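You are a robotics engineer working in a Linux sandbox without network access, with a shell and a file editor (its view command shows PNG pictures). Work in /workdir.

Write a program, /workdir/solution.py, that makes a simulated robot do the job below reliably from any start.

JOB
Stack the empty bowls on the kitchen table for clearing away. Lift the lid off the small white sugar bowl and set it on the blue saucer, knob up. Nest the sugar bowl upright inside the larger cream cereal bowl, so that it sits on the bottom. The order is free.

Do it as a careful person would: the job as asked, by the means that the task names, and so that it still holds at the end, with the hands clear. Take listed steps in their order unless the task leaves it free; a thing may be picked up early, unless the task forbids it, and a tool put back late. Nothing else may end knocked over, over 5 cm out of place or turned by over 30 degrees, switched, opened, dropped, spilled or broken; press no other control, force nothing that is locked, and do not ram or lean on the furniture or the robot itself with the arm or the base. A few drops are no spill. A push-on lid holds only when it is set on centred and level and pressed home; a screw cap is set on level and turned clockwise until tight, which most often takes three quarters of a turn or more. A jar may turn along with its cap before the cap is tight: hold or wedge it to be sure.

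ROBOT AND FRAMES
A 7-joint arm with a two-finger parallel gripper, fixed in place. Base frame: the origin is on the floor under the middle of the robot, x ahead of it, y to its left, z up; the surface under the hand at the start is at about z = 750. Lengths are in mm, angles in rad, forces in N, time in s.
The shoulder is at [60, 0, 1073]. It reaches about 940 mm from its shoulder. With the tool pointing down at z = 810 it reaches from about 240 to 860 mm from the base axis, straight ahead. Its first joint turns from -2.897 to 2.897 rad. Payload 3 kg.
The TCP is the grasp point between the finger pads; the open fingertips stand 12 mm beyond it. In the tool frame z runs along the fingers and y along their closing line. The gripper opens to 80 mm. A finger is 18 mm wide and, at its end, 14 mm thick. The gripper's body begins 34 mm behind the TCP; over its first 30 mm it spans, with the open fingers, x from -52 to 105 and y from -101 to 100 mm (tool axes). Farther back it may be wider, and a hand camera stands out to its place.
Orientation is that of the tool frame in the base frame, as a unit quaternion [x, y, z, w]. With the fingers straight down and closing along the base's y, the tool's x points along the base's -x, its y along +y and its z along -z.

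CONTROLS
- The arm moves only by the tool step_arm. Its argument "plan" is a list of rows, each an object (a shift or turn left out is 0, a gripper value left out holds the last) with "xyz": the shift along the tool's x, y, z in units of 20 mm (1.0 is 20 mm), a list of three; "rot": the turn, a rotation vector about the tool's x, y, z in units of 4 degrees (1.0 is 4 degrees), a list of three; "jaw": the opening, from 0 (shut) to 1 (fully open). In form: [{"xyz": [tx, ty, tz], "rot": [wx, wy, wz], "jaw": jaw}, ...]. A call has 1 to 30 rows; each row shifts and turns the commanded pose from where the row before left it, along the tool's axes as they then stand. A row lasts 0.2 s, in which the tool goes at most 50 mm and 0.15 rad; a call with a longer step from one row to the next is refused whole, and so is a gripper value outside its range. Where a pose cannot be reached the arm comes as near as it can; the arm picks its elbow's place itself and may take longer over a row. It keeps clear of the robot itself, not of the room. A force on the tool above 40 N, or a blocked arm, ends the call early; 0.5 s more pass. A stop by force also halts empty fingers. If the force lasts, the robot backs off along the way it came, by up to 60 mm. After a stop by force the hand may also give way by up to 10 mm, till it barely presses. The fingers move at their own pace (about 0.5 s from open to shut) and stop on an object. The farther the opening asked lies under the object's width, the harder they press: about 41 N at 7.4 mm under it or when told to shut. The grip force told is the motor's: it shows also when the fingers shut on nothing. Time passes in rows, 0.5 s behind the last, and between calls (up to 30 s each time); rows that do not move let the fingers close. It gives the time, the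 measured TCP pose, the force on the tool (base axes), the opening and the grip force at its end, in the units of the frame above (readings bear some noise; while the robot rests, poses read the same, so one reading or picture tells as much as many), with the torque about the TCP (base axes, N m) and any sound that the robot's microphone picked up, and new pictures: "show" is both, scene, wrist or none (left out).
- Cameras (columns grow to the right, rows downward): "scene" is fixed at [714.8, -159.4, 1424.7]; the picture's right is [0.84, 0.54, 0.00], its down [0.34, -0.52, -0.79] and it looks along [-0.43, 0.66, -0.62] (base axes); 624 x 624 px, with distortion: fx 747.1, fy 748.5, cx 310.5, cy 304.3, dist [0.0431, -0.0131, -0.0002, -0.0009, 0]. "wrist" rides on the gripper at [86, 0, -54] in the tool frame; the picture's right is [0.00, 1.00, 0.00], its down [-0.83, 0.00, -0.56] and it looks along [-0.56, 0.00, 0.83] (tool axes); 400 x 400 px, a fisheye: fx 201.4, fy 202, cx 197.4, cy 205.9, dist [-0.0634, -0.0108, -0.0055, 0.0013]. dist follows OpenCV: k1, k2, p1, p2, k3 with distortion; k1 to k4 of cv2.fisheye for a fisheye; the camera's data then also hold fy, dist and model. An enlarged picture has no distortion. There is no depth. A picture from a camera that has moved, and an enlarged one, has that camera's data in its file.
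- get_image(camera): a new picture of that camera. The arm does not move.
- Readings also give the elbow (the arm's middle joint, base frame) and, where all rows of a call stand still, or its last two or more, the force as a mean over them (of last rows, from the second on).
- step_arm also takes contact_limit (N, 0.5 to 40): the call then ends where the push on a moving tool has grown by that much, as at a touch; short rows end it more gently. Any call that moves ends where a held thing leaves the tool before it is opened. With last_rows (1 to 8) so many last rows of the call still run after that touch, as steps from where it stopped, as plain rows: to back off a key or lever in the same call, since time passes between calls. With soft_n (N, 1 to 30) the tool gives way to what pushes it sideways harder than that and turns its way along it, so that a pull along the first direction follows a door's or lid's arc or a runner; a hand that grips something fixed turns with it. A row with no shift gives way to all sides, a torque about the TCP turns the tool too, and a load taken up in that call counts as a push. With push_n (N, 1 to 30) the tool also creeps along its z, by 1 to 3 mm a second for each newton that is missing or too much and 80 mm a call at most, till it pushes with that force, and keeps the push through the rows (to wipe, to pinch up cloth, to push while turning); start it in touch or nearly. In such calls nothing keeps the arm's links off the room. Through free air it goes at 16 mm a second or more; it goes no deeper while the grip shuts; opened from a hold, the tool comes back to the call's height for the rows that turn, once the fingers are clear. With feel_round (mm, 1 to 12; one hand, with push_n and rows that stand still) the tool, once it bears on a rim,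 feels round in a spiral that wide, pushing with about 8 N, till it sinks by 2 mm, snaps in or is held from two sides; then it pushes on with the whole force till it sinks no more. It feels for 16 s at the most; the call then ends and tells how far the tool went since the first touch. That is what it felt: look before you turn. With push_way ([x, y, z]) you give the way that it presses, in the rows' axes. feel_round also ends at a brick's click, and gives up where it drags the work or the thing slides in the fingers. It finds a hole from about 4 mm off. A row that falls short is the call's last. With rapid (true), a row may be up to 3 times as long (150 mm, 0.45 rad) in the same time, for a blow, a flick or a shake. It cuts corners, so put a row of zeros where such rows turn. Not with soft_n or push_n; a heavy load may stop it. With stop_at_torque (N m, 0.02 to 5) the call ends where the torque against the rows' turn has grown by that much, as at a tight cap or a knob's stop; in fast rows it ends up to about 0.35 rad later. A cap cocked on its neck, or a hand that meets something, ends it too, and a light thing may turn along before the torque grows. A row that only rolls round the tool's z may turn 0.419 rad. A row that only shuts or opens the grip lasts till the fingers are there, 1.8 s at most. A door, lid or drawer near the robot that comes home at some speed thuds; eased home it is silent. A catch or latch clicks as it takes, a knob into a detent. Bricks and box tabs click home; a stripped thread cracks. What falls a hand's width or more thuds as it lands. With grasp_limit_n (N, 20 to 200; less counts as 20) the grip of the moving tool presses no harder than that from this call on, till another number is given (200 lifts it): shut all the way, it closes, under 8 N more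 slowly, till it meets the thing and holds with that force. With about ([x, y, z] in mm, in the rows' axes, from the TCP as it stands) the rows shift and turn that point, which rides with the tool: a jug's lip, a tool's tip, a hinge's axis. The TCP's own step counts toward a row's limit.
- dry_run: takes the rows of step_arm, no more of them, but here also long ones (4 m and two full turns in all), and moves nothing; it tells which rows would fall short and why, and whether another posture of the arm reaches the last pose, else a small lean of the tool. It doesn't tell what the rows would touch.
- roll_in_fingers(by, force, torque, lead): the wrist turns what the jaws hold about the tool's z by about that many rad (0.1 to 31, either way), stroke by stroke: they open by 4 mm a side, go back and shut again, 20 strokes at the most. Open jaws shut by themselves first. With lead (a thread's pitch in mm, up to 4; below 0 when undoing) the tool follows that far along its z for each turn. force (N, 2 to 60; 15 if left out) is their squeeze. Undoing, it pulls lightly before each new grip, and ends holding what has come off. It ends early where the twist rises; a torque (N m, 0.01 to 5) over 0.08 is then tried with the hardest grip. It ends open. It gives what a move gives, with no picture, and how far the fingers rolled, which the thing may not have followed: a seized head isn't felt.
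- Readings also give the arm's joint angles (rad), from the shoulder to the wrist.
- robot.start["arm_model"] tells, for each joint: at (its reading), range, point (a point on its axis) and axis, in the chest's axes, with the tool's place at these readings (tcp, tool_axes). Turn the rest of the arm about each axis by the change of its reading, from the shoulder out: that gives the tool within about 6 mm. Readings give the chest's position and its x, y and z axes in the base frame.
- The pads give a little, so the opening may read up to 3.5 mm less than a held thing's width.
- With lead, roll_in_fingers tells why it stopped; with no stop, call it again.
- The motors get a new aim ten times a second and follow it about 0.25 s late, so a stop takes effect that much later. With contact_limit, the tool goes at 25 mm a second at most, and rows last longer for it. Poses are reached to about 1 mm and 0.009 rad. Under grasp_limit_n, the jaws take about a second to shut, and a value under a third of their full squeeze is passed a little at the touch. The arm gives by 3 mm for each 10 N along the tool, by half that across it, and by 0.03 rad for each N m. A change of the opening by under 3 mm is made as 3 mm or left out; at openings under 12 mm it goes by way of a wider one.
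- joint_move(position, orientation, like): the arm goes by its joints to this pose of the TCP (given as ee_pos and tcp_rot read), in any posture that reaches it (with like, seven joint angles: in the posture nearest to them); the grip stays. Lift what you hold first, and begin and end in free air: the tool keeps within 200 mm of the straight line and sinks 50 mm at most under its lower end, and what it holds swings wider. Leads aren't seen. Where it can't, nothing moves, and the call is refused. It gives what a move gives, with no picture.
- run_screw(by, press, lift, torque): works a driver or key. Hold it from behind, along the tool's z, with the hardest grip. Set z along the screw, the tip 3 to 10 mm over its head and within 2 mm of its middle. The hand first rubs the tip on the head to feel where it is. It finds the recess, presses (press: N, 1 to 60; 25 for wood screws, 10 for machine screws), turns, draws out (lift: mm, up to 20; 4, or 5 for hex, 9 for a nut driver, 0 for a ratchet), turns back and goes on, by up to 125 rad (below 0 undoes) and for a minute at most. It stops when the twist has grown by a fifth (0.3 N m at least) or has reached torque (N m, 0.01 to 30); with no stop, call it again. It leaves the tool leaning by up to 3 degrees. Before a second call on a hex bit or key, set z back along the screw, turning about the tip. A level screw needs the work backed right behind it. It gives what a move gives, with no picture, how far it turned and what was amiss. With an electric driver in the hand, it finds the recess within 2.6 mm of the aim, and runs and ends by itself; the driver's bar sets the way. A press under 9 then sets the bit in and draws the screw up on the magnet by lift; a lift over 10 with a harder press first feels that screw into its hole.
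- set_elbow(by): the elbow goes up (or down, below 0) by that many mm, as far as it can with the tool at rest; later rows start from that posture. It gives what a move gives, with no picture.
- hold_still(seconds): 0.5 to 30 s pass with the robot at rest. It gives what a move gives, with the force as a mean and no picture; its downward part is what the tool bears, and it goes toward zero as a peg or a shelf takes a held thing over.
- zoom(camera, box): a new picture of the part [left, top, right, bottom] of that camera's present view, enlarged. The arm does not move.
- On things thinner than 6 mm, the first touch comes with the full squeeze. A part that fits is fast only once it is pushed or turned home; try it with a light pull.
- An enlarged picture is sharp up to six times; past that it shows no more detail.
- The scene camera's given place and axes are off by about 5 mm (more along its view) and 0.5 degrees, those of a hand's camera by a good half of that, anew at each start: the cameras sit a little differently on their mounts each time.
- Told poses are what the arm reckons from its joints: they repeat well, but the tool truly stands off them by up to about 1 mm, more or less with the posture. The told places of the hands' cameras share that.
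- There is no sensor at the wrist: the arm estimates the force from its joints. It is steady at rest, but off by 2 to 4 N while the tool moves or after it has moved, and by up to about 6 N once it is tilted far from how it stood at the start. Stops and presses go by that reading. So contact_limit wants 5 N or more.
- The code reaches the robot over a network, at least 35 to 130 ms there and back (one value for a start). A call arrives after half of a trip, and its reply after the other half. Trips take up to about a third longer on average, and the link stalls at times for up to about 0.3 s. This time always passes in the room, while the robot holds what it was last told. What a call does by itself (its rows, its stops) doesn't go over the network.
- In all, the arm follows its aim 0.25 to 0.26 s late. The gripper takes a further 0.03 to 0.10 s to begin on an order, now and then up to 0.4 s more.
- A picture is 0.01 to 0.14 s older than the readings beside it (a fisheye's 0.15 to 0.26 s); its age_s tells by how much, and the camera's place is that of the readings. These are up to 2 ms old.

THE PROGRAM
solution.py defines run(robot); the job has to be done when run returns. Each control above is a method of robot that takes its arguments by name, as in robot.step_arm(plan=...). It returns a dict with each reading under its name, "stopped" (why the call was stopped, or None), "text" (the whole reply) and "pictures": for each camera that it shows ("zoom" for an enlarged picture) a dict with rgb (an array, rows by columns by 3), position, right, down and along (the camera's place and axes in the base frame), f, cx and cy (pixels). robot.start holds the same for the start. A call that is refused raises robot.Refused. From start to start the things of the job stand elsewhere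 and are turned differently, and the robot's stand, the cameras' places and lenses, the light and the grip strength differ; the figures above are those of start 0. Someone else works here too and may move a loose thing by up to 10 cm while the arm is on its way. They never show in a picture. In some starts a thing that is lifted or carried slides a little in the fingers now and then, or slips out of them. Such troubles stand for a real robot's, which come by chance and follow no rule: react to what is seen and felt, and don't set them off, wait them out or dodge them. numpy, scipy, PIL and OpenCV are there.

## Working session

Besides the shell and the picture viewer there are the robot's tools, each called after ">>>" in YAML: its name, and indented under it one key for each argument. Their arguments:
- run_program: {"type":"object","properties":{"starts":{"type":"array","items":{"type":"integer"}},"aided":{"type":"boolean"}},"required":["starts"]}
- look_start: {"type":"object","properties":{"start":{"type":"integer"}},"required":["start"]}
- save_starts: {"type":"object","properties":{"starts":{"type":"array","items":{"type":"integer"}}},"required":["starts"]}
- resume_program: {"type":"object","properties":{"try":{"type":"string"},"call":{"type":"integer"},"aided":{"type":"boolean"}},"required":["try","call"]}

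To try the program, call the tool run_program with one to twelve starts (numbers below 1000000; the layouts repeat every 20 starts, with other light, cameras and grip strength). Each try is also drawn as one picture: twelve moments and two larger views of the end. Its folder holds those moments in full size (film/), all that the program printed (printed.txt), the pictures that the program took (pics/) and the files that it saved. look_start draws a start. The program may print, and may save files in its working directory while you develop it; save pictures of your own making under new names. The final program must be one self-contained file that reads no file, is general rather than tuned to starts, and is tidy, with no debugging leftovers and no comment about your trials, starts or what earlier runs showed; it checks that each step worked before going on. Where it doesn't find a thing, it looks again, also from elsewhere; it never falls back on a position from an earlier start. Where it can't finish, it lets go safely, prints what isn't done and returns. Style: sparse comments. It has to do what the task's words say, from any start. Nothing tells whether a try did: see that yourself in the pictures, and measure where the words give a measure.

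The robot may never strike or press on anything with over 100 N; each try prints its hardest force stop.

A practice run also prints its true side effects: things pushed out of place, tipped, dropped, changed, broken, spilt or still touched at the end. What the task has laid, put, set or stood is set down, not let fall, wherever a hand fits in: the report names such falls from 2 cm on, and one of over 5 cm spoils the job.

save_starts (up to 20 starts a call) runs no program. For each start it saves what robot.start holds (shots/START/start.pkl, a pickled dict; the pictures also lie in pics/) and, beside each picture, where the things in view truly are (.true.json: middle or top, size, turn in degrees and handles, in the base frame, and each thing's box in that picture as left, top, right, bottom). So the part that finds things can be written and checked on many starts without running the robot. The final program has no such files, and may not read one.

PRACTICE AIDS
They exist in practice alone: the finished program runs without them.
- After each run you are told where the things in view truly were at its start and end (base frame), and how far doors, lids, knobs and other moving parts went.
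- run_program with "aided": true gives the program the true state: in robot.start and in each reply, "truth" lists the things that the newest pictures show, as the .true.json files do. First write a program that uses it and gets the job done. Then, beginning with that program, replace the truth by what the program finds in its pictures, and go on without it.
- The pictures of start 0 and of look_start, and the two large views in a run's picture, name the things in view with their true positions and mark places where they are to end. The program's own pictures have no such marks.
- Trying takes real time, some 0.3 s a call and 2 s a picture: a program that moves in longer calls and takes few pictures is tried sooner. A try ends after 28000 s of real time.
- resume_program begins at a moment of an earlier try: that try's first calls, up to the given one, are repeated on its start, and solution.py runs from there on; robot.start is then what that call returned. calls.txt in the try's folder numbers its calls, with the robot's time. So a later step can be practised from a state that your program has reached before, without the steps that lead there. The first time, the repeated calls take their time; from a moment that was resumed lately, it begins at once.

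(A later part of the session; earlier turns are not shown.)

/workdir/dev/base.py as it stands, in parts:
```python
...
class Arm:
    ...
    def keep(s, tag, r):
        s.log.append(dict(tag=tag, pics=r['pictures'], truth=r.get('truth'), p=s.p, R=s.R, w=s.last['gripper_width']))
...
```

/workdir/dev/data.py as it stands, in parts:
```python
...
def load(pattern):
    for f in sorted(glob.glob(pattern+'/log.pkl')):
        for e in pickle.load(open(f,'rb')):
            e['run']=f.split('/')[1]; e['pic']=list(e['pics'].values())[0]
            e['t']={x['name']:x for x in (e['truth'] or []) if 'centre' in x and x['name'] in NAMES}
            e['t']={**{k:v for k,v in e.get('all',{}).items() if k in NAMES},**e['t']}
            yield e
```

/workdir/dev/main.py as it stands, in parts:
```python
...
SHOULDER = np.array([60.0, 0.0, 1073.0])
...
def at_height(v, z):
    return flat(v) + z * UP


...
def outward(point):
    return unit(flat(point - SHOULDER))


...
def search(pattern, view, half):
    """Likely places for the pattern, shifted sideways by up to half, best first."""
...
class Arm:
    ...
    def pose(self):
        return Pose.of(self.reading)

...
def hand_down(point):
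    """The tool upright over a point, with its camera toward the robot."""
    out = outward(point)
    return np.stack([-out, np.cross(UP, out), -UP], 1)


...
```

```bash
cd /workdir; cut -c1-170 runs/006_start44/notes.txt
```

```text
follow [ 324.  379. 1010.] twist 0 lean 0 err [-0.7 -0.2  0.4] w 79.9 F [1.7, 0.9, 2.1] t 4.6 
look #0 () mounts 1 [-1.6  1.2  1.4]
spot saucer SAUCER foot [365.1 426.1 749. ] tilt 0.1 sc 1.00
follow [324. 369. 930.] twist 0 lean 0 err [0.3 0.3 0.7] w 79.9 F [0.0, 1.0, 1.1] t 6.5 
look #1 () mounts 2 [-2.   1.8  0.8]
spot saucer SAUCER foot [365.3 424.8 749.9] tilt 0.1 sc 1.00
follow [ 396.  638. 1010.] twist 0 lean 0 err [-0.4  0.5  1.3] w 79.9 F [0.3, 1.0, 0.1] t 16.6 
look #2 () mounts 3 [-2.6  1.4  1. ]
spot lid LIDDED foot [437.3 694.7 769.2] tilt 26.0 sc 0.87
follow [404. 633. 930.] twist 0 lean 0 err [ 0.8 -0.8  0.5] w 79.9 F [-0.1, 1.6, 2.1] t 19.0 
look #3 () mounts 4 [-2.   1.4  1.2]
spot lid LID foot [431.7 686.1 807.6] tilt 0.0 sc 0.87
best_grip twist 0 lean 0 wall (array([0.70710678, 0.70710678, 0.        ]), np.float64(912.4237336484501)) strain 0.0
follow [432. 686. 884.] twist 0 lean 0 err [-0.5  0.1 -1.1] w 48.0 F [-0.9, 0.5, 1.3] t 21.7 
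look #4 () mounts 4 [-2.   1.4  1.2]
spot lid LIDDED foot [431.3 684.6 748.8] tilt 0.1 sc 0.90
follow [431. 685. 838.] twist 0 lean 0 err [0.2 0.  0.4] w 48.0 F [-0.7, 1.3, 1.0] t 25.5 
look #5 () mounts 4 [-2.   1.4  1.2]
jaw (0,) w 18.7 f 25.3 F [-0.6, 1.0, 4.2]
follow [432. 685. 870.] twist 0 lean 0 err [-0.2 -1.  -2. ] w 18.7 F [0.8, 2.0, 0.2] t 28.3 
look #6 () mounts 4 [-2.   1.4  1.2]
look held LID foot [432.9 686.3 835.3] tilt 0.7 sc 0.94 rel [-2.8  0.  32.2]
follow [364. 423. 864.] twist 2 lean 1 err [ 0.   0.1 -0.1] w 18.7 F [0.7, 2.3, 1.0] t 31.5 
look #7 () mounts 4 [-2.   1.4  1.2]
look held LID foot [364.3 422.8 829. ] tilt 4.3 sc 0.93 rel [-0.3 -0.3 35.1]
spot saucer SAUCER foot [365.7 424.  750.4] tilt 0.0 sc 0.99
follow [364. 422. 819.] twist 3 lean 3 err [-0.   0.8 -0.5] w 18.7 F [0.3, 2.0, 0.8] t 33.9 
look #8 () mounts 4 [-2.   1.4  1.2]
look held LID foot [365.4 425.  784.7] tilt 1.6 sc 0.92 rel [-0.4  0.  34.3]
follow [365. 423. 801.] twist 3 lean 2 err [-0.6  0.3  0.1] w 18.7 F [-0.3, 1.2, 1.6] t 35.4 
follow [365. 423. 775.] twist 3 lean 2 err [-0.3  0.4 15.6] w 18.7 F [0.1, 3.4, 1.5] t 37.2 stopped in row 6: the force on the tool changed by as much as was aske
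lower -0.4
jaw (29.7,) w 29.8 f 0.2 F [0.1, 3.4, 2.1]
follow [365. 423. 880.] twist 3 lean 2 err [-0.7 -0.7  0.6] w 29.8 F [-0.3, 1.0, 0.3] t 40.3 
follow [325. 367. 930.] twist 0 lean 0 err [-0.3 -0.3  0.1] w 79.9 F [1.5, 2.0, -0.5] t 41.5 
look #9 () mounts 5 [-2.   1.2  1.4]
spot saucer SAUCER foot [363.5 423.8 749. ] tilt 0.2 sc 0.98
spot lid LID foot [363.6 421.5 756.6] tilt 0.1 sc 0.93
in_place lid True
follow [ 391.  115. 1010.] twist 0 lean 0 err [-0.9  0.1  0.2] w 79.9 F [-0.3, 2.8, -0.3] t 49.5 
look #10 () mounts 5 [-2.   1.2  1.4]
spot cereal bowl CEREAL foot [412.4 112.5 749.4] tilt 0.1 sc 0.98
follow [393. 106. 930.] twist 0 lean 0 err [0.6 0.4 0. ] w 79.9 F [1.3, 1.2, 2.3] t 51.5 
look #11 () mounts 5 [-2.   1.2  1.4]
spot cereal bowl CEREAL foot [413.7 114.3 749.5] tilt 0.1 sc 0.99
follow [398. 623. 930.] twist 0 lean 0 err [ 0.6 -0.1 -0.4] w 79.9 F [-0.2, 0.4, 1.6] t 56.0 
look #12 () mounts 5 [-2.   1.2  1.4]
spot sugar bowl BOWL foot [430.5 684.3 749.7] tilt 0.1 sc 0.96
best_grip twist 3 lean 9 wall (array([0.70710678, 0.70710678, 0.        ]), np.float64(910.2477460489015)) strain 3.3
follow [457. 670. 859.] twist 2 lean 9 err [1.1 0.2 0.5] w 27.6 F [0.2, 1.5, 0.0] t 58.9 
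look #13 () mounts 5 [-2.   1.2  1.4]
spot sugar bowl BOWL foot [431.6 686.  749.2] tilt 0.0 sc 0.92
follow [465. 668. 804.] twist 3 lean 9 err [ 0.8 -0.4  0.2] w 27.6 F [-0.2, 1.0, 1.2] t 63.0 
look #14 () mounts 5 [-2.   1.2  1.4]
jaw (0,) w 5.5 f 26.7 F [0.2, 1.2, 1.4]
follow [466. 667. 853.] twist 3 lean 9 err [-0.1  0.1 -0.1] w 0.0 F [0.4, 0.4, 1.7] t 66.0 stopped in row 5: the held thing left the tool; the commanded pose is 
jaw (11.0,) w 11.0 f 0.0 F [0.4, 0.4, 1.8]
follow [462. 669. 882.] twist 2 lean 9 err [ 0.4 -0.1  0.3] w 11.0 F [-0.6, 1.1, 1.4] t 68.4 
recover done
follow [393. 108. 930.] twist 0 lean 0 err [-1.1 -0.2 -0.4] w 79.7 F [1.0, 2.3, 1.7] t 72.1 
look #15 () mounts 5 [-2.   1.2  1.4]
spot cereal bowl CEREAL foot [412.7 114.5 749.4] tilt 0.0 sc 0.97
follow [398. 625. 930.] twist 0 lean 0 err [ 0.6  1.5 -1.1] w 79.7 F [1.1, 1.2, 0.3] t 76.6 
look #16 () mounts 5 [-2.   1.2  1.4]
spot sugar bowl BOWL foot [452.1 675.4 750.3] tilt 0.1 sc 0.95
best_grip twist 3 lean 9 wall (array([0.70710678, 0.70710678, 0.        ]), np.float64(915.3057513966368)) strain 3.3
follow [478. 660. 859.] twist 2 lean 8 err [-0.2 -0.7  1.1] w 28.3 F [-0.2, 0.7, 1.9] t 79.6 
look #17 () mounts 5 [-2.   1.2  1.4]
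spot sugar bowl BOWL foot [450.8 676.7 751. ] tilt 0.0 sc 0.93
follow [484. 657. 806.] twist 3 lean 9 err [-0.1  0.1 -0.8] w 28.3 F [-0.5, 0.7, 3.1] t 83.8 
look #18 () mounts 5 [-2.   1.2  1.4]
jaw (0,) w 5.8 f 27.4 F [-0.8, 0.8, 2.7]
follow [484. 657. 852.] twist 3 lean 9 err [0.4 0.1 0.2] w 5.8 F [-1.1, 1.6, -1.4] t 86.5 
look #19 () mounts 5 [-2.   1.2  1.4]
look held BOWL foot [451.8 675.2 797.1] tilt 1.1 sc 0.93 rel [ 1.1 45.5 48.3]
follow [419.  79. 888.] twist 2 lean 10 err [0.2 0.  0.2] w 4.6 F [-0.6, 2.5, -0.8] t 92.3 
look #20 () mounts 5 [-2.   1.2  1.4]
look held BOWL foot [410.6 116.  836. ] tilt 3.7 sc 0.82 rel [ 2.5 46.6 44.2]
spot cereal bowl CEREAL foot [415.5 115.3 750.1] tilt 0.0 sc 0.99
follow [421.  79. 839.] twist 3 lean 12 err [-0.   0.   0.6] w 4.6 F [-0.6, 1.9, 0.5] t 94.8 
look #21 () mounts 5 [-2.   1.2  1.4]
look held BOWL foot [415.7 116.2 787.8] tilt 1.6 sc 0.93 rel [ 2.4 47.1 43.1]
follow [421.  80. 821.] twist 2 lean 13 err [-0.1 -0.5 -0.2] w 4.6 F [1.2, 0.3, 0.3] t 96.4 
follow [421.  80. 795.] twist 2 lean 13 err [ 0.1 -0.5 15.3] w 4.6 F [0.1, 1.7, 0.9] t 98.1 stopped in row 6: the force on the tool changed by as much as was aske
lower -0.7
jaw (15.6,) w 15.6 f 0.0 F [-0.1, 1.9, 3.2]
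follow [421.  86. 880.] twist 3 lean 13 err [-0.6  0.8  0.3] w 15.6 F [0.6, 1.6, 0.1] t 100.9 
follow [393. 108. 930.] twist 0 lean 0 err [ 0.1  0.5 -0.4] w 79.9 F [1.0, 1.0, -0.6] t 102.0 
look #22 () mounts 5 [-2.   1.2  1.4]
spot cereal bowl CEREAL foot [412.7 114.4 749.1] tilt 0.1 sc 0.91
spot sugar bowl BOWL foot [415.9 114.8 757.9] tilt 0.0 sc 0.72
in_place sugar bowl True
follow [323. 367. 930.] twist 0 lean 0 err [ 1.8 -1.1  0.7] w 79.9 F [0.4, 0.7, 0.1] t 106.5 
look #23 () mounts 5 [-2.   1.2  1.4]
spot saucer SAUCER foot [364.5 424.5 749.3] tilt 0.2 sc 0.98
spot lid LID foot [364.7 422.3 756.7] tilt 0.1 sc 0.91
in_place lid True
follow [393. 108. 930.] twist 0 lean 0 err [ 0.2  1.7 -0.1] w 79.9 F [1.1, 0.6, 0.8] t 110.6 
look #24 () mounts 5 [-2.   1.2  1.4]
spot cereal bowl CEREAL foot [412.7 114.9 749.2] tilt 0.1 sc 0.91
spot sugar bowl BOWL foot [415.7 115.3 758.2] tilt 0.0 sc 0.71
in_place sugar bowl True
follow [393. 110. 990.] twist 0 lean 0 err [ 0.3 -0.4 -0.3] w 79.9 F [0.7, 1.8, 0.3] t 113.1 
```

View /workdir/runs/006_start44/film.png

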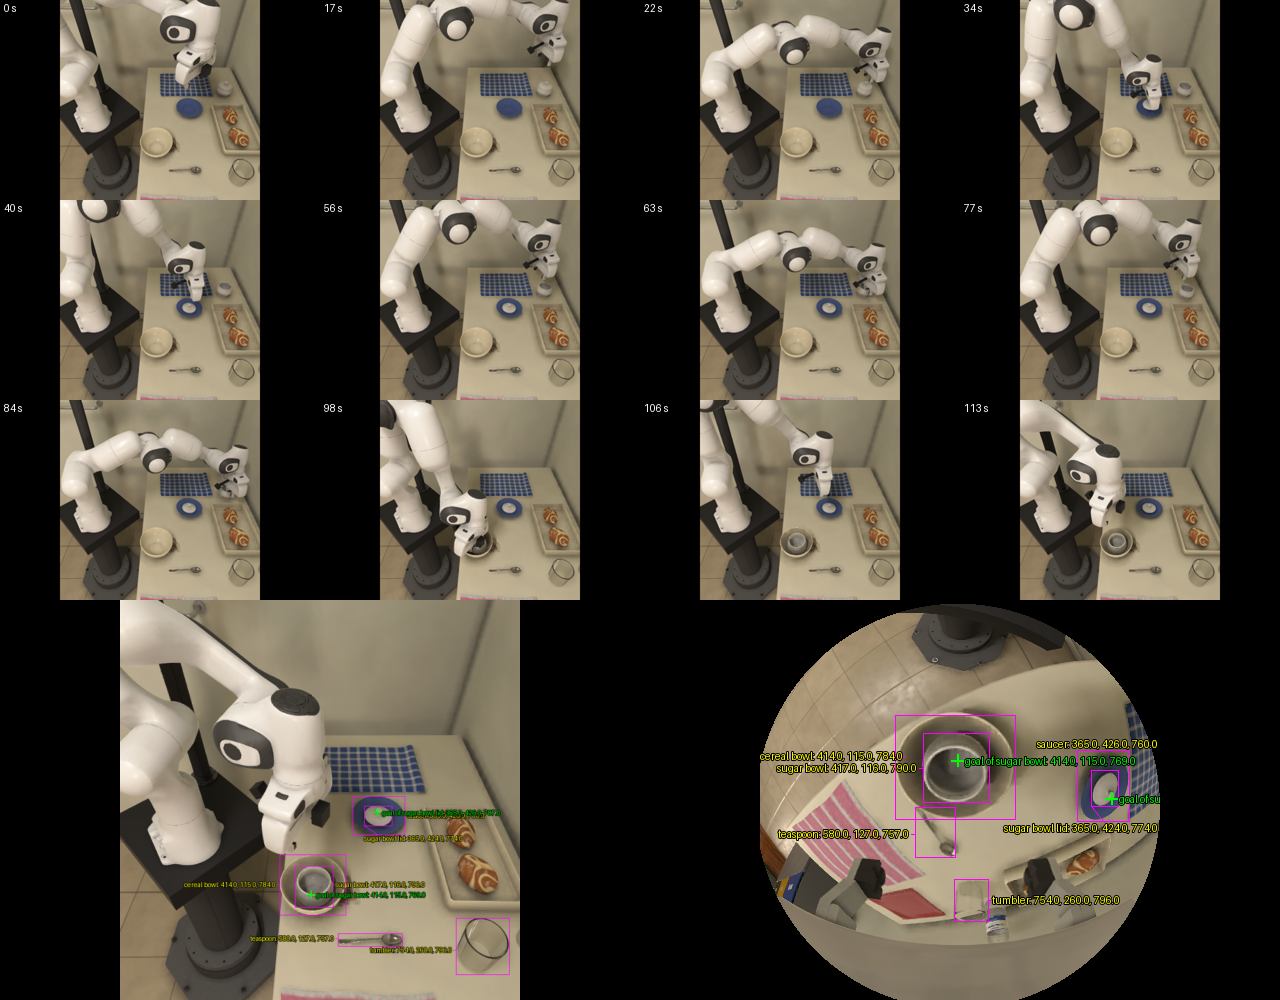

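```bash
cd /workdir; cat > dev/summ.py <<'E'
import sys,glob,re
for d in sorted(sum((glob.glob(p) for p in sys.argv[1:]),[])):
    out=[]; 
    for l in open(d+'/notes.txt'):
        m=re.match(r'spot (.*?) ([A-Z]+) foot .* tilt (\S+) sc (\S+)',l)
        if m: out.append(f"{ {'LIDDED':'D','LID':'l','BOWL':'b','SAUCER':'s','CEREAL':'c'}[m[2]]}{m[4][2:] if m[4][0]=='0' else '99'}"+(f"/{float(m[3]):.0f}°" if float(m[3])>2 else ''))
        elif l.startswith('spot'): out.append('NONE')
        elif l.startswith('best_grip'): w=l.split(); out.append(f"G[{w[2]},{w[4]},{w[-1]}{',nowall' if 'None' in l else ''}]")
        elif l.startswith('look held'): m=re.search(r'tilt (\S+) sc (\S+)',l); out.append(f"h{m[2][2:]}/{float(m[1]):.0f}")
        elif l.startswith('lower'): out.append('v'+l.split()[1])
        elif l.startswith('recover'): out.append('RECOVER')
        elif l.startswith('in_place') and 'False' in l: out.append('NOTPLACED')
        elif l.startswith('Traceback'): out.append('CRASH')
    print(d.split('/')[-1],' '.join(out))
E
python3 dev/summ.py 'runs/006*'
```

```text
006_start44 s99 s99 D87/26° l87 G[0,0,0.0] D90 h94/1 h93/4 s99 h92/2 v-0.4 s98 l93 c98 c99 b96 G[3,9,3.3] b92 RECOVER c97 b95 G[3,9,3.3] b93 h93/1 h82/4 c99 h93/2 v-0.7 c91 b72 s98 l91 c91 b71
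006_start45 s99 s99 D92 l91 G[0,3,1.0] l96 h94/2 h91/3 s98 h96/6 v1.0 s98 l92 c98 c99 b97 G[3,9,3.5] b92 h94/1 h80/4 c90 h86/1 v-2.0 c84 b99 s98 l93 c85 b99
```

>>> run_program:
  starts: [46,47,48,49,50,51,52,53,54,55,56,57]

```text
start 46: the program ran to its end; ended at 95 s after 53 calls; force stops 0; side effects: none; picture: runs/007_start46/film.png
truly, at the start (base frame, mm): sugar bowl lid middle [431.0, 686.0, 826.0], turned -15.0 degrees; saucer middle [355.0, 460.0, 760.0], turned -43.0 degrees; sugar bowl middle [431.0, 686.0, 782.0], turned -15.0 degrees; cereal bowl top [339.0, 196.0, 758.0], turned -155.0 degrees; cereal bowl middle [339.0, 196.0, 784.0], turned -155.0 degrees; teaspoon middle [580.0, 128.0, 757.0], turned 45.0 degrees; bread roll middle [661.0, 433.0, 778.0]; bread roll middle [567.0, 529.0, 776.0]; bread tray middle [616.0, 482.0, 770.0], turned -45.0 degrees; lid middle [827.0, 375.0, 960.0], turned -45.0 degrees
truly, at the end (base frame, mm): sugar bowl lid middle [356.0, 459.0, 774.0], turned -15.0 degrees; saucer middle [355.0, 460.0, 760.0], turned -43.0 degrees; sugar bowl middle [339.0, 198.0, 790.0], turned -45.0 degrees; cereal bowl top [339.0, 196.0, 758.0], turned -155.0 degrees; cereal bowl middle [339.0, 196.0, 784.0], turned -155.0 degrees; teaspoon middle [580.0, 128.0, 757.0], turned 45.0 degrees; bread roll middle [661.0, 433.0, 778.0]; bread roll middle [567.0, 529.0, 776.0]

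start 47: the program ran to its end; ended at 97 s after 53 calls; force stops 0; side effects: none; picture: runs/007_start47/film.png
truly, at the start (base frame, mm): sugar bowl lid middle [360.0, 757.0, 826.0], turned -15.0 degrees; saucer middle [242.0, 479.0, 760.0], turned 143.0 degrees; sugar bowl middle [360.0, 757.0, 782.0], turned -15.0 degrees; cereal bowl top [344.0, 272.0, 758.0], turned -161.0 degrees; cereal bowl middle [344.0, 272.0, 784.0], turned -161.0 degrees; teaspoon middle [509.0, 198.0, 757.0], turned 45.0 degrees
truly, at the end (base frame, mm): sugar bowl lid middle [243.0, 479.0, 774.0], turned -14.0 degrees; saucer middle [242.0, 479.0, 760.0], turned 143.0 degrees; sugar bowl middle [344.0, 273.0, 790.0], turned -37.0 degrees; cereal bowl top [344.0, 272.0, 758.0], turned -161.0 degrees; cereal bowl middle [344.0, 272.0, 784.0], turned -161.0 degrees; teaspoon middle [509.0, 198.0, 757.0], turned 45.0 degrees; tumbler middle [684.0, 330.0, 796.0], turned -45.0 degrees; bread roll middle [590.0, 503.0, 778.0]

start 48: the program ran to its end; ended at 91 s after 53 calls; force stops 0; side effects: none; picture: runs/007_start48/film.png
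truly, at the start (base frame, mm): sugar bowl lid middle [740.0, 280.0, 826.0], turned -60.0 degrees; saucer middle [428.0, 170.0, 760.0], turned -93.0 degrees; sugar bowl middle [740.0, 280.0, 782.0], turned -60.0 degrees; cereal bowl top [518.0, -23.0, 758.0], turned 168.0 degrees; cereal bowl middle [518.0, -23.0, 784.0], turned 168.0 degrees; tea towel middle [507.0, 372.0, 753.0], its own corners [[340.0, 486.0, 751.0], [342.0, 481.0, 753.0], [349.0, 482.0, 754.0], [353.0, 482.0, 756.0]], 26% lying open; bread roll middle [724.0, 73.0, 776.0]
truly, at the end (base frame, mm): sugar bowl lid middle [429.0, 171.0, 774.0], turned -54.0 degrees; saucer middle [428.0, 170.0, 760.0], turned -94.0 degrees; sugar bowl middle [521.0, -23.0, 790.0], turned -87.0 degrees; cereal bowl top [518.0, -23.0, 758.0], turned 168.0 degrees; cereal bowl middle [518.0, -23.0, 784.0], turned 168.0 degrees; teaspoon middle [450.0, -220.0, 757.0], turned 0.0 degrees; bread roll middle [723.0, -62.0, 778.0]; bread roll middle [724.0, 73.0, 776.0]; bread tray middle [727.0, 5.0, 770.0], turned -90.0 degrees; tumbler middle [667.0, -250.0, 796.0], turned -90.0 degrees; water bottle middle [800.0, -220.0, 856.0], turned -90.0 degrees

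start 49: the program ran to its end; ended at 95 s after 53 calls; force stops 0; side effects: none; picture: runs/007_start49/film.png
truly, at the start (base frame, mm): sugar bowl lid middle [757.0, -361.0, 826.0], turned -105.0 degrees; saucer middle [530.0, -304.0, 760.0], turned -135.0 degrees; sugar bowl middle [757.0, -361.0, 782.0], turned -105.0 degrees; cereal bowl top [305.0, -235.0, 758.0], turned 32.0 degrees; cereal bowl middle [305.0, -235.0, 784.0], turned 32.0 degrees; teaspoon middle [198.0, -509.0, 757.0], turned -45.0 degrees; lid middle [445.0, -757.0, 960.0], turned -135.0 degrees; bread roll middle [503.0, -591.0, 778.0]; tumbler middle [330.0, -684.0, 796.0], turned -135.0 degrees
truly, at the end (base frame, mm): sugar bowl lid middle [531.0, -305.0, 774.0], turned -105.0 degrees; saucer middle [530.0, -304.0, 760.0], turned -135.0 degrees; sugar bowl middle [307.0, -231.0, 790.0], turned -127.0 degrees; cereal bowl top [305.0, -235.0, 758.0], turned 32.0 degrees; cereal bowl middle [305.0, -235.0, 784.0], turned 32.0 degrees; teaspoon middle [198.0, -509.0, 757.0], turned -45.0 degrees; tea towel middle [657.0, -131.0, 753.0], its own corners [[619.0, 68.0, 751.0], [617.0, 63.0, 753.0], [623.0, 59.0, 754.0], [626.0, 56.0, 756.0]], 26% lying open; bread roll middle [599.0, -496.0, 776.0]

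start 50: the program ran to its end; ended at 93 s after 54 calls; force stops 0; side effects: none; picture: runs/007_start50/film.png
truly, at the start (base frame, mm): sugar bowl lid middle [396.0, 721.0, 826.0], turned -15.0 degrees; saucer middle [339.0, 495.0, 760.0], turned -45.0 degrees; sugar bowl middle [396.0, 721.0, 782.0], turned -15.0 degrees; cereal bowl top [438.0, 309.0, 758.0], turned 74.0 degrees; cereal bowl middle [438.0, 309.0, 784.0], turned 74.0 degrees; teaspoon middle [544.0, 163.0, 757.0], turned 45.0 degrees
truly, at the end (base frame, mm): sugar bowl lid middle [342.0, 494.0, 774.0], turned -13.0 degrees; saucer middle [339.0, 495.0, 760.0], turned -45.0 degrees; sugar bowl middle [436.0, 309.0, 790.0], turned -43.0 degrees; cereal bowl top [438.0, 309.0, 758.0], turned 74.0 degrees; cereal bowl middle [438.0, 309.0, 784.0], turned 74.0 degrees; teaspoon middle [544.0, 163.0, 757.0], turned 45.0 degrees; bread roll middle [626.0, 468.0, 778.0]; bread tray middle [581.0, 518.0, 770.0], turned -45.0 degrees; bread roll middle [531.0, 564.0, 776.0]; tumbler middle [719.0, 295.0, 796.0], turned -45.0 degrees; lid middle [792.0, 410.0, 960.0], turned -45.0 degrees

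start 51: the program ran to its end; ended at 97 s after 53 calls; force stops 0; side effects: none; picture: runs/007_start51/film.png
truly, at the start (base frame, mm): sugar bowl lid middle [790.0, 230.0, 826.0], turned -60.0 degrees; saucer middle [501.0, 81.0, 760.0], turned 88.0 degrees; sugar bowl middle [790.0, 230.0, 782.0], turned -60.0 degrees; cereal bowl top [367.0, -120.0, 758.0], turned 71.0 degrees; tea towel middle [557.0, 322.0, 753.0], its own corners [[390.0, 436.0, 751.0], [392.0, 431.0, 753.0], [399.0, 432.0, 754.0], [403.0, 432.0, 756.0]], 26% lying open
truly, at the end (base frame, mm): sugar bowl lid middle [502.0, 80.0, 774.0], turned -68.0 degrees; saucer middle [501.0, 81.0, 760.0], turned 88.0 degrees; sugar bowl middle [368.0, -120.0, 790.0], turned -100.0 degrees; cereal bowl top [367.0, -120.0, 758.0], turned 71.0 degrees; cereal bowl middle [367.0, -120.0, 784.0], turned 71.0 degrees; teaspoon middle [500.0, -270.0, 757.0], turned 0.0 degrees; tumbler middle [717.0, -300.0, 796.0], turned -90.0 degrees; bread roll middle [773.0, -112.0, 778.0]

start 52: the program ran to its end; ended at 94 s after 55 calls; force stops 0; side effects: none; picture: runs/007_start52/film.png
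truly, at the start (base frame, mm): sugar bowl lid middle [431.0, 757.0, 826.0], turned -15.0 degrees; saucer middle [308.0, 474.0, 760.0], turned 54.0 degrees; sugar bowl middle [431.0, 757.0, 782.0], turned -15.0 degrees; cereal bowl top [401.0, 295.0, 758.0], turned 135.0 degrees; tea towel middle [202.0, 657.0, 753.0], its own corners [[3.0, 619.0, 751.0], [8.0, 617.0, 753.0], [12.0, 623.0, 754.0], [15.0, 626.0, 756.0]], 26% lying open
truly, at the end (base frame, mm): sugar bowl lid middle [307.0, 474.0, 774.0], turned -15.0 degrees; saucer middle [308.0, 474.0, 760.0], turned 54.0 degrees; sugar bowl middle [401.0, 297.0, 790.0], turned -34.0 degrees; cereal bowl middle [401.0, 295.0, 784.0], turned 135.0 degrees; teaspoon middle [580.0, 198.0, 757.0], turned 45.0 degrees

start 53: the program ran to its end; ended at 94 s after 54 calls; force stops 0; side effects: none; picture: runs/007_start53/film.png
truly, at the start (base frame, mm): sugar bowl lid middle [431.0, 757.0, 826.0], turned -15.0 degrees; saucer middle [375.0, 530.0, 760.0], turned -45.0 degrees; sugar bowl middle [431.0, 757.0, 782.0], turned -15.0 degrees; cereal bowl top [494.0, 358.0, 758.0], turned -61.0 degrees; tea towel middle [202.0, 657.0, 753.0], its own corners [[3.0, 619.0, 751.0], [8.0, 617.0, 753.0], [12.0, 623.0, 754.0], [15.0, 626.0, 756.0]], 26% lying open
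truly, at the end (base frame, mm): sugar bowl lid middle [375.0, 529.0, 774.0], turned -14.0 degrees; saucer middle [375.0, 530.0, 760.0], turned -45.0 degrees; sugar bowl middle [494.0, 357.0, 790.0], turned -32.0 degrees; cereal bowl top [494.0, 358.0, 758.0], turned -61.0 degrees; cereal bowl middle [494.0, 358.0, 784.0], turned -61.0 degrees; teaspoon middle [580.0, 198.0, 757.0], turned 45.0 degrees; bread roll middle [661.0, 503.0, 778.0]; bread tray middle [617.0, 553.0, 770.0], turned -45.0 degrees; tumbler middle [754.0, 330.0, 796.0], turned -45.0 degrees; bread roll middle [567.0, 599.0, 776.0]; water bottle middle [827.0, 445.0, 856.0], turned -45.0 degrees

start 54: the program ran to its end; ended at 100 s after 56 calls; force stops 0; side effects: none; picture: runs/007_start54/film.png
truly, at the start (base frame, mm): sugar bowl lid middle [740.0, 180.0, 826.0], turned -60.0 degrees; saucer middle [422.0, 64.0, 760.0], turned -180.0 degrees; sugar bowl middle [740.0, 180.0, 782.0], turned -60.0 degrees; cereal bowl top [313.0, -144.0, 758.0], turned -164.0 degrees; tea towel middle [507.0, 272.0, 753.0], its own corners [[340.0, 386.0, 751.0], [342.0, 381.0, 753.0], [349.0, 382.0, 754.0], [353.0, 382.0, 756.0]], 26% lying open
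truly, at the end (base frame, mm): sugar bowl lid middle [422.0, 63.0, 774.0], turned -60.0 degrees; saucer middle [422.0, 64.0, 760.0], turned -180.0 degrees; sugar bowl middle [313.0, -142.0, 790.0], turned -9.0 degrees; cereal bowl top [313.0, -144.0, 758.0], turned -164.0 degrees; cereal bowl middle [313.0, -144.0, 784.0], turned -164.0 degrees; teaspoon middle [450.0, -320.0, 757.0], turned 0.0 degrees; tumbler middle [667.0, -350.0, 796.0], turned -90.0 degrees; bread roll middle [723.0, -162.0, 778.0]; bread tray middle [727.0, -95.0, 770.0], turned -90.0 degrees; bread roll middle [724.0, -27.0, 776.0]

start 55: the program ran to its end; ended at 100 s after 53 calls; force stops 0; side effects: none; picture: runs/007_start55/film.png
truly, at the start (base frame, mm): sugar bowl lid middle [396.0, 721.0, 826.0], turned -15.0 degrees; saucer middle [317.0, 444.0, 760.0], turned -143.0 degrees; sugar bowl middle [396.0, 721.0, 782.0], turned -15.0 degrees; cereal bowl top [381.0, 200.0, 758.0], turned 23.0 degrees; cereal bowl middle [381.0, 200.0, 784.0], turned 23.0 degrees; teaspoon middle [544.0, 163.0, 757.0], turned 45.0 degrees; lid middle [792.0, 410.0, 960.0], turned -45.0 degrees; bread roll middle [626.0, 468.0, 778.0]; tumbler middle [719.0, 295.0, 796.0], turned -45.0 degrees; bread tray middle [581.0, 518.0, 770.0], turned -45.0 degrees; bread roll middle [531.0, 564.0, 776.0]; water bottle middle [792.0, 410.0, 856.0], turned -45.0 degrees
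truly, at the end (base frame, mm): sugar bowl lid middle [316.0, 444.0, 774.0], turned -15.0 degrees; saucer middle [317.0, 444.0, 760.0], turned -143.0 degrees; sugar bowl middle [380.0, 200.0, 790.0], turned -55.0 degrees; cereal bowl top [381.0, 200.0, 758.0], turned 23.0 degrees; cereal bowl middle [381.0, 200.0, 784.0], turned 23.0 degrees; teaspoon middle [544.0, 163.0, 757.0], turned 45.0 degrees; tumbler middle [719.0, 295.0, 796.0], turned -45.0 degrees; bread roll middle [626.0, 468.0, 778.0]

start 56: the program ran to its end; ended at 91 s after 50 calls; force stops 0; side effects: none; picture: runs/007_start56/film.png
truly, at the start (base frame, mm): sugar bowl lid middle [467.0, 721.0, 826.0], turned -15.0 degrees; saucer middle [294.0, 342.0, 760.0], turned 132.0 degrees; sugar bowl middle [467.0, 721.0, 782.0], turned -15.0 degrees; cereal bowl top [429.0, 161.0, 758.0], turned -22.0 degrees; tea towel middle [237.0, 621.0, 753.0], its own corners [[38.0, 584.0, 751.0], [43.0, 582.0, 753.0], [47.0, 587.0, 754.0], [50.0, 591.0, 756.0]], 26% lying open
truly, at the end (base frame, mm): sugar bowl lid middle [295.0, 341.0, 774.0], turned -15.0 degrees; saucer middle [294.0, 342.0, 760.0], turned 132.0 degrees; sugar bowl middle [429.0, 161.0, 790.0], turned -54.0 degrees; cereal bowl middle [429.0, 161.0, 784.0], turned -22.0 degrees; teaspoon middle [615.0, 163.0, 757.0], turned 45.0 degrees
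Stopped: the arm fell short of its aim

start 57: the program ran to its end; ended at 105 s after 60 calls; force stops 0; side effects: none; picture: runs/007_start57/film.png
truly, at the start (base frame, mm): sugar bowl lid middle [396.0, 792.0, 826.0], turned -15.0 degrees; saucer middle [407.0, 502.0, 760.0], turned 135.0 degrees; sugar bowl middle [396.0, 792.0, 782.0], turned -15.0 degrees; cereal bowl top [277.0, 342.0, 758.0], turned 138.0 degrees; cereal bowl middle [277.0, 342.0, 784.0], turned 138.0 degrees
truly, at the end (base frame, mm): sugar bowl lid middle [407.0, 500.0, 774.0], turned -25.0 degrees; saucer middle [407.0, 502.0, 760.0], turned 135.0 degrees; sugar bowl middle [277.0, 344.0, 790.0], turned -22.0 degrees; cereal bowl middle [277.0, 342.0, 784.0], turned 138.0 degrees; teaspoon middle [544.0, 234.0, 757.0], turned 45.0 degrees; tea towel middle [166.0, 692.0, 753.0], its own corners [[-33.0, 655.0, 751.0], [-28.0, 653.0, 753.0], [-24.0, 658.0, 754.0], [-21.0, 661.0, 756.0]], 26% lying open
sugar bowl: the arm fell short of its aim
sugar bowl: the arm fell short of its aim
sugar bowl: the arm fell short of its aim
sugar bowl: the arm fell short of its aim
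Not done: the sugar bowl is not set on the bottom of the cereal bowl.
```

```bash
cd /workdir; python3 dev/summ.py 'runs/007*'; tail -8 runs/007_start56/notes.txt | cut -c1-150; echo; tail -22 runs/007_start57/notes.txt | cut -c1-150; python3 - <<'E'
import pickle,numpy as np
for s in (56,57):
    K=pickle.load(open(f'runs/007_start{s}/keep.pkl','rb'))
    for k in K[-6:]: r=k['reading']; print(s,r['ee_pos'],r['joint angles'],r['elbow'])
print(K[-1]['reading'].keys()); print(K[-1]['reading']['text'][:600])
d=pickle.load(open('shots/0/start.pkl','rb')); print(d['arm_model'])
E
tail -12 runs/007_start57/calls.txt | cut -c1-300
```

```text
007_start46 s93 s95 D88/28° l91 G[0,0,0.0] l91 h96/0 h93/1 s94 h97/4 v1.3 s93 l93 c99 c99 b93 G[3,9,3.3] b94 h88/2 h93/1 c98 h90/1 v-0.0 c78 b99 s94 l93 c79 b99
007_start47 s99 s99 D87/27° D87/3° G[0,9,3.0] l86 h92/0 h88/0 s95 h92/4 v2.1 s97 l92 c98 c97 b93 G[4,13,4.6] b96 h86/3 h69/4 c93 h83/1 v-0.1 c85 b99 s98 l93 c83 b99
007_start48 s99 s96 D87/27° D89 G[0,0,0.0] D91 h95/1 h88/4 s95 h96/4 v2.1 s94 l97 c98 c96 b94 G[3,9,3.3] b94 h94/1 h97/1 c94 h92/5 v0.1 c79 b96 s95 l96 c76 b97
007_start49 s99 s99 D93 D89 G[0,0,0.0] D94 h95/1 h91/1 s98 h97/0 v0.1 s99 l93 c99 c99 b96 G[3,9,3.3] b94 h91/0 h92/0 c94 h91/3 v1.6 c87 b98 s99 l91 c87 b99
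007_start50 s99 s99 D88/23° l93 G[0,3,1.0] D90 h93/3 h92/5 s98 h97/0 v-0.1 s98 l93 c95 c96 b95 G[3,9,3.5] b93 h91/2 h90/6 c96 h93/2 v2.8 c79 b96 s98 l93 c77 b94
007_start51 s99 s99 D83 D86/3° G[0,0,0.1] D90 h94/1 h90/2 s98 h95/1 v-0.3 s99 l89 c98 c99 b96 G[3,9,3.3] b93 h92/2 h92/1 c91/2° h91/3 v-2.3 c93 b98 s98 l89 c92 b97
007_start52 s99 s99 D91 D80 G[0,18,6.0] D90 h93/1 h91/1 s96 h89/0 v-0.4 s99 l91 c95 c96 b96 G[5,20,11.3] b94 h82/3 h77/3 c98 h74/2 v1.5 c75 b96 s99 l92 c76 b95
007_start53 s99 s99 D94 D85 G[0,18,6.0] D90 h93/2 h85/2 s99 h93/2 v0.5 s98 l93 c99 c94 b95 G[4,20,9.0] b95 h90/4 h76/1 c96 h81/0 v0.1 c78 b91 s98 l93 c78 b85
007_start54 s99 s99 D89 l87 G[0,0,0.0] l92 h94/0 h90/0 s98 h96/3 v1.6 s99 l94 c97 c98 b93 G[3,9,3.3] b91 G[3,9,3.3] b94 h89/2 h93/1 c92 h93/1 v-0.3 c88 b99 s99 l93 c89 b99
007_start55 s99 s99 D89 l86 G[0,3,1.0] l92 h93/1 h92/2 s98 h97/1 v-0.9 s98 l95 c99 c99 b95 G[3,9,3.5] b92 h90/1 h90/1 c97 h88/2 v-1.4 c82 b99 s98 l92 c81 b98
007_start56 s99 s99 D87/29° D83 G[0,12,4.0] l89 h93/2 h91/0 s99 h91/3 v1.3 s97 l88 c98 c93 b95 G[5,17,6.3] b95 h87/2 h86/0 c97 h83/0 v0.3 c81 b96
007_start57 s99 s99 D90 D80 G[0,24,8.0] D91 h88/0 h83/2 s99 h86/1 v1.0 s97 l91 c99 c99 b94 G[3,25,24.2] b93 h90/2 h80/0 c94 h88/1 v1.3 RECOVER RECOVER RECOVER RECOVER
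follow [439. 131. 880.] twist 4 lean 20 err [-0.1 -1.  -0.2] w 16.9 F [-1.8, -2.9, 0.6] t 86.1 
follow [381. 139. 930.] twist 0 lean 0 err [-0.1  1.1  0.6] w 79.6 F [-2.2, -0.2, 1.6] t 87.6 
look #18 () mounts 5 [ 3.4  4.6 -1.4]
spot cereal bowl CEREAL foot [427.9 159.4 749.3] tilt 0.1 sc 0.81
spot sugar bowl BOWL foot [429.2 158.4 758.4] tilt 0.0 sc 0.96
in_place sugar bowl True
follow [258. 288. 930.] twist 0 lean 0 err [  88.8 -108.6   -0.3] w 79.6 F [1.1, -1.1, -0.1] t 90.2 
follow [258. 288. 930.] twist 0 lean 0 err [  89.1 -108.7   -0.2] w 79.6 F [1.3, -1.2, -0.2] t 90.9 

follow [303. 317. 823.] twist 1 lean 27 err [ 0.1  0.8 -0.3] w 6.6 F [-3.7, 0.3, -3.1] t 87.5 
follow [303. 317. 797.] twist 1 lean 27 err [ 0.3 -0.  17.3] w 6.6 F [-4.3, 0.6, -3.6] t 89.1 stopped in row 5: the force on the tool changed by as mu
lower 1.3
jaw (17.6,) w 17.5 f 0.1 F [-4.1, 0.7, -1.7]
follow [299. 321. 880.] twist 2 lean 27 err [ 0.   0.2 -0.1] w 17.5 F [-3.3, -0.4, -1.4] t 92.0 
follow [247. 296. 930.] twist 1 lean 8 err [ 15.2   7.  -15.5] w 79.4 F [-1.0, -0.7, 0.3] t 94.9 
follow [247. 296. 930.] twist 1 lean 8 err [ 13.6   6.3 -16.3] w 79.4 F [-0.9, -1.8, 1.0] t 95.7 
follow [260. 303. 944.] twist 1 lean 8 err [  1.5  -0.7 -27.5] w 79.4 F [-1.8, -0.8, -0.4] t 96.5 
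recover done
follow [247. 296. 930.] twist 1 lean 8 err [ 12.5   4.4 -14.1] w 79.4 F [-2.3, -0.4, -0.3] t 97.3 
follow [247. 296. 930.] twist 1 lean 8 err [ 11.4   4.2 -14.8] w 79.4 F [-2.5, -0.6, -0.6] t 98.1 
follow [258. 301. 945.] twist 1 lean 8 err [  1.   -1.  -26.7] w 79.4 F [-2.3, -0.6, -1.7] t 98.8 
recover done
follow [247. 296. 930.] twist 0 lean 8 err [ 10.4   2.9 -12.8] w 79.4 F [-2.5, -0.1, -0.9] t 99.6 
follow [247. 296. 930.] twist 1 lean 8 err [  8.9   2.7 -12.6] w 79.4 F [-1.6, -0.7, -1.5] t 100.4 
follow [255. 299. 947.] twist 0 lean 8 err [  1.4  -0.9 -27.8] w 79.4 F [-1.8, -0.7, -1.0] t 101.2 
recover done
follow [247. 296. 930.] twist 0 lean 8 err [  9.1   2.7 -10.5] w 79.4 F [-1.8, -0.5, -1.1] t 102.0 
follow [247. 296. 930.] twist 0 lean 8 err [  9.1   2.7 -10.5] w 79.4 F [-1.8, -0.5, -1.1] t 102.8 
follow [255. 299. 949.] twist 1 lean 8 err [  1.   -1.1 -26.4] w 79.4 F [-2.0, -0.7, 0.7] t 103.5 
recover done
follow [256. 298. 983.] twist 1 lean 9 err [ -0.1   0.1 -51.5] w 79.4 F [-1.8, -0.2, -0.4] t 104.5 
56 [493.4, 707.2, 860.1] [1.222, 1.084, -0.304, 1.033, 0.148, 0.787, -0.058] [190.9, 289.2, 1150.9]
56 [501.6, 700.4, 803.8] [1.192, 1.183, -0.283, 0.995, 0.148, 0.721, -0.058] [201.0, 290.9, 1119.1]
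56 [501.4, 700.6, 852.7] [1.227, 1.094, -0.332, 1.042, 0.183, 0.773, -0.082] [191.9, 289.0, 1148.0]
56 [440.5, 127.4, 888.3] [2.456, 0.195, -2.087, 2.892, -0.215, 0.063, 0.215] [89.2, 69.1, 1391.0]
56 [441.1, 125.6, 840.0] [1.518, 0.251, -1.168, 2.866, -0.33, -0.122, 0.349] [142.1, 105.8, 1370.9]
56 [381.0, 140.5, 930.6] [2.859, 0.466, -2.356, 2.838, 0.515, 0.71, -0.37] [-10.1, 81.2, 1382.1]
57 [351.7, 691.1, 932.1] [1.059, 0.794, 0.164, 1.244, -0.133, 1.114, 0.061] [185.8, 253.1, 1236.0]
57 [419.9, 775.6, 859.6] [1.176, 1.127, -0.026, 0.955, -0.298, 0.686, 0.335] [186.0, 294.9, 1134.1]
57 [427.1, 769.8, 805.6] [1.166, 1.234, -0.035, 0.904, -0.302, 0.63, 0.342] [190.9, 298.0, 1100.1]
57 [427.7, 769.7, 852.7] [1.164, 1.129, -0.028, 0.972, -0.302, 0.667, 0.33] [188.8, 293.9, 1134.1]
57 [311.8, 333.2, 887.6] [1.316, 0.021, -0.59, 2.88, -0.658, -0.257, 0.03] [123.0, 61.0, 1387.0]
57 [303.1, 316.4, 841.6] [1.456, 0.209, -0.276, 2.889, 0.62, -0.391, -0.279] [99.0, 140.0, 1366.1]
dict_keys(['stopped', 'text', 'time', 'ee_pos', 'tcp_rot', 'force', 'moment', 'gripper_width', 'finger_force', 'joint angles', 'elbow', "joints allow a turn about the tool's z of", 'chest position', 'chest axes', 'pictures', 'taken'])
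taken
{'at': [0.41277, -0.40143, 0.02321, 2.34293, 0.00785, 1.20236, 0.429], 'range': [[-2.86234, 2.86234], [-1.72788, 1.72788], [-2.86234, 2.86234], [0.10472, 3.03687], [-2.86234, 2.86234], [-0.57596, 3.12414], [-3.64774, 2.07694]], 'point': [[60.0, 0.0, 0.0], [60.0, 0.0, 0.0], [-53.1, -49.5, 290.9], [15.7, -17.3, 323.1], [367.8, 145.3, 260.9], [367.8, 145.3, 260.9], [447.6, 181.8, 153.6]], 'axis': [[0.0, 0.0, 1.0], [-0.4011, 0.916, 0.0], [-0.3579, -0.1567, 0.9205], [-0.4205, 0.9072, -0.009], [0.847, 0.389, -0.3623], [-0.418, 0.9085, -0.0017], [-0.0015, -0.0025, -1.0]], 'slides': [False, False, False, False, False, False, False], 'tcp': [447.4, 181.5, 53.6], 'tool_axes': [[-1.0, -0.0021, 0.0015], [-0.0021, 1.0, -0.0025], [-0.0015, -0.0025, -1.0]]}
49 95.7 s step_arm
50 96.5 s step_arm
51 97.3 s step_arm
52 98.1 s step_arm
53 98.8 s step_arm
54 99.6 s step_arm
55 100.4 s step_arm
56 101.2 s step_arm
57 102.0 s step_arm
58 102.8 s step_arm
59 103.5 s step_arm
60 104.5 s step_arm
```

```bash
cd /workdir; cat > dev/joints.py <<'E'
import pickle,numpy as np,glob,sys
np.set_printoptions(precision=2,suppress=True,floatmode='fixed',sign=' ')
for d in sorted(sum((glob.glob(p) for p in sys.argv[1:]),[])):
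    K=pickle.load(open(d+'/keep.pkl','rb')); J=np.array([k['reading']['joint angles'] for k in K])
    print(d[5:],'|j3|',f'{np.abs(J[:,2]).max():.2f}','j4',f'{J[:,3].min():.2f} {J[:,3].max():.2f}','|j5|',f'{np.abs(J[:,4]).max():.2f}','j6',f'{J[:,5].min():.2f}','j7',f'{J[:,6].min():.2f} {J[:,6].max():.2f}','last',J[-1])
E
python3 dev/joints.py 'runs/00[67]*'; python3 - <<'E'
import pickle
K=pickle.load(open(f'/workdir/runs/007_start54/keep.pkl','rb'))
for k in K: r=k['reading']; print(r['ee_pos'],r['joint angles'])
E
```

```text
006_start44 |j3| 0.33 j4 0.97 2.86 |j5| 0.69 j6 0.32 j7 -0.02 0.68 last [ 0.60 -0.36 -0.32  2.86 -0.19  0.64  0.14]
006_start45 |j3| 0.72 j4 0.92 2.85 |j5| 0.63 j6 0.35 j7 -0.20 0.49 last [ 1.31 -0.44 -0.72  2.84 -0.46  0.69  0.33]
007_start46 |j3| 0.22 j4 1.00 2.92 |j5| 0.62 j6 0.29 j7 -0.02 0.51 last [ 0.78 -0.36 -0.19  2.86 -0.10  0.63  0.07]
007_start47 |j3| 0.69 j4 0.95 2.86 |j5| 0.88 j6 0.19 j7 -0.76 0.09 last [ 0.39 -0.37  0.42  2.85  0.26  0.65 -0.19]
007_start48 |j3| 0.36 j4 1.35 2.86 |j5| 0.29 j6 0.41 j7 -0.03 0.32 last [ 0.24 -0.24 -0.31  2.74 -0.13  0.64  0.10]
007_start49 |j3| 1.73 j4 0.92 2.86 |j5| 0.93 j6 0.41 j7 -0.41 0.69 last [ 0.18 -0.62 -1.07  2.81 -0.77  0.83  0.54]
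007_start50 |j3| 0.23 j4 0.94 2.66 |j5| 0.44 j6 0.37 j7 -0.02 0.42 last [ 0.72 -0.15 -0.04  2.66 -0.01  0.63 -0.00]
007_start51 |j3| 0.88 j4 1.10 2.90 |j5| 0.81 j6 0.37 j7 -0.11 0.61 last [ 0.40 -0.50 -0.88  2.83 -0.59  0.73  0.41]
007_start52 |j3| 1.50 j4 0.93 2.76 |j5| 0.70 j6 -0.15 j7 -0.19 0.62 last [ 1.75 -0.52 -1.13  2.73 -0.69  0.78  0.50]
007_start53 |j3| 0.35 j4 0.89 2.42 |j5| 0.50 j6 0.20 j7 -0.66 0.05 last [ 0.56  0.05  0.13  2.41 -0.01  0.68  0.00]
007_start54 |j3| 1.90 j4 1.52 2.98 |j5| 1.08 j6 0.11 j7 -1.06 0.37 last [ 1.51  0.86 -1.90  2.78  0.99  1.02 -0.71]
007_start55 |j3| 0.23 j4 0.91 2.87 |j5| 0.57 j6 0.28 j7 -0.03 0.53 last [ 0.73 -0.36 -0.20  2.87 -0.11  0.63  0.07]
007_start56 |j3| 2.36 j4 0.92 2.89 |j5| 0.59 j6 -0.12 j7 -0.54 0.35 last [ 2.86  0.47 -2.36  2.84  0.52  0.71 -0.37]
007_start57 |j3| 0.59 j4 0.90 2.89 |j5| 0.66 j6 -0.39 j7 -0.28 0.34 last [ 1.46  0.21 -0.28  2.89  0.62 -0.39 -0.28]
[403.9, 64.8, 1009.4] [0.559, -0.579, -0.386, 2.765, -0.251, 0.937, 0.194]
[404.7, 59.9, 930.6] [0.585, -0.386, -0.464, 2.852, -0.291, 0.661, 0.209]
[718.8, 196.4, 1010.2] [0.632, 0.518, -0.424, 1.548, 0.23, 1.126, -0.134]
[672.7, 158.2, 929.9] [0.641, 0.447, -0.422, 1.881, 0.237, 0.857, -0.152]
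[740.0, 178.8, 883.6] [0.548, 0.721, -0.36, 1.55, 0.291, 0.925, -0.168]
[742.9, 180.4, 839.3] [0.525, 0.803, -0.33, 1.525, 0.314, 0.873, -0.168]
[741.7, 180.2, 869.4] [0.532, 0.749, -0.34, 1.538, 0.295, 0.913, -0.159]
[424.0, 65.6, 861.9] [0.663, -0.075, -0.508, 2.82, -0.101, 0.393, -0.002]
[425.0, 64.0, 816.5] [0.668, 0.119, -0.443, 2.798, 0.209, 0.255, -0.229]
[404.9, 59.9, 930.0] [0.641, -0.396, -0.529, 2.854, -0.326, 0.66, 0.234]
[359.8, -181.7, 1010.1] [0.124, -0.674, -0.679, 2.745, -0.478, 1.009, 0.372]
[364.3, -172.3, 929.1] [0.169, -0.457, -0.777, 2.84, -0.501, 0.703, 0.358]
[674.8, 162.6, 930.9] [0.709, 0.473, -0.492, 1.857, 0.278, 0.885, -0.176]
[744.3, 147.4, 859.8] [0.66, 0.789, -0.511, 1.58, 0.272, 0.862, -0.154]
[750.1, 150.0, 859.2] [0.658, 0.812, -0.513, 1.543, 0.264, 0.88, -0.141]
[750.2, 141.9, 805.6] [0.62, 0.897, -0.473, 1.534, 0.286, 0.796, -0.152]
[750.6, 142.4, 853.2] [0.637, 0.813, -0.496, 1.55, 0.251, 0.862, -0.143]
[346.3, -155.9, 887.2] [0.284, -0.492, -1.094, 2.985, -0.948, 0.415, -1.026]
[345.7, -157.5, 842.1] [0.515, -0.157, -1.285, 2.979, -0.848, 0.106, -1.058]
[366.2, -171.2, 930.6] [1.515, 0.857, -1.904, 2.775, 0.995, 1.025, -0.707]
[403.7, 60.7, 930.2] [2.157, 0.977, -1.861, 2.773, 1.084, 1.117, -0.771]
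[364.3, -173.2, 930.1] [1.51, 0.857, -1.902, 2.777, 0.99, 1.019, -0.707]
```

```bash
cd /workdir; tail -4 runs/007_start56/calls.txt; cat dev/main.py > solution.py; cat >> solution.py <<'E'

def run(robot):
    arm = Arm(robot); print(arm.reading["joint angles"], arm.reading["ee_pos"])
    out = outward(arm.pose.point); end = at_height(SHOULDER + 420 * out, 960)
    for target, like in ((end, [np.arctan2(out[1], out[0]), 0, 0, 2.5, 0, 0.65, 0]),):
        try:
            r = robot.joint_move(position=target.tolist(), orientation=Rotation.from_matrix(hand_down(target)).as_quat().tolist(), like=[float(x) for x in like])
            print(r["text"][:700])
        except robot.Refused as e: print("refused", e)
E
```

```text
47 87.6 s step_arm
48 87.6 s get_image
49 90.2 s step_arm
50 90.9 s step_arm
```

>>> resume_program:
  try: "007_start56"
  call: 49

```text
start 56: the program ran to its end; ended at 95 s after 1 calls; force stops 0; side effects: none; picture: runs/008_start56/film.png
truly, at the start (base frame, mm): sugar bowl lid middle [467.0, 721.0, 826.0], turned -15.0 degrees; saucer middle [294.0, 342.0, 760.0], turned 132.0 degrees; sugar bowl middle [467.0, 721.0, 782.0], turned -15.0 degrees; cereal bowl top [429.0, 161.0, 758.0], turned -22.0 degrees; tea towel middle [237.0, 621.0, 753.0], its own corners [[38.0, 584.0, 751.0], [43.0, 582.0, 753.0], [47.0, 587.0, 754.0], [50.0, 591.0, 756.0]], 26% lying open
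truly, at the end (base frame, mm): sugar bowl lid middle [295.0, 341.0, 774.0], turned -15.0 degrees; saucer middle [294.0, 342.0, 760.0], turned 132.0 degrees; sugar bowl middle [429.0, 161.0, 790.0], turned -54.0 degrees; cereal bowl top [429.0, 161.0, 758.0], turned -22.0 degrees; cereal bowl middle [429.0, 161.0, 784.0], turned -22.0 degrees; teaspoon middle [615.0, 163.0, 757.0], turned 45.0 degrees; bread roll middle [697.0, 468.0, 778.0]; tumbler middle [790.0, 295.0, 796.0], turned -45.0 degrees; bread tray middle [652.0, 518.0, 770.0], turned -45.0 degrees; bread roll middle [602.0, 564.0, 776.0]
[2.857, 0.604, -2.169, 2.85, 0.71, 0.801, -0.511] [347.0, 179.8, 929.8]
time: 95.0
ee_pos: [415.9, 223.0, 959.9]
tcp_rot: [-0.277, 0.961, -0.001, 0.002]
force: [-2.1, -1.4, 1.3]
moment: [0.32, -0.26, 0.02]
gripper_width: 79.6
finger_force: 0.1
joint angles: [0.564, -0.209, -0.003, 2.627, -0.007, 0.723, 0.003]
elbow: [72.9, 7.9, 1398.9]
chest position: [0.1, -0.0, 1073.0]
chest axes: [[1.0, 0.0, -0.0001], [0.0, 1.0, 0.0], [0.0001, 0.0, 1.0]]
```

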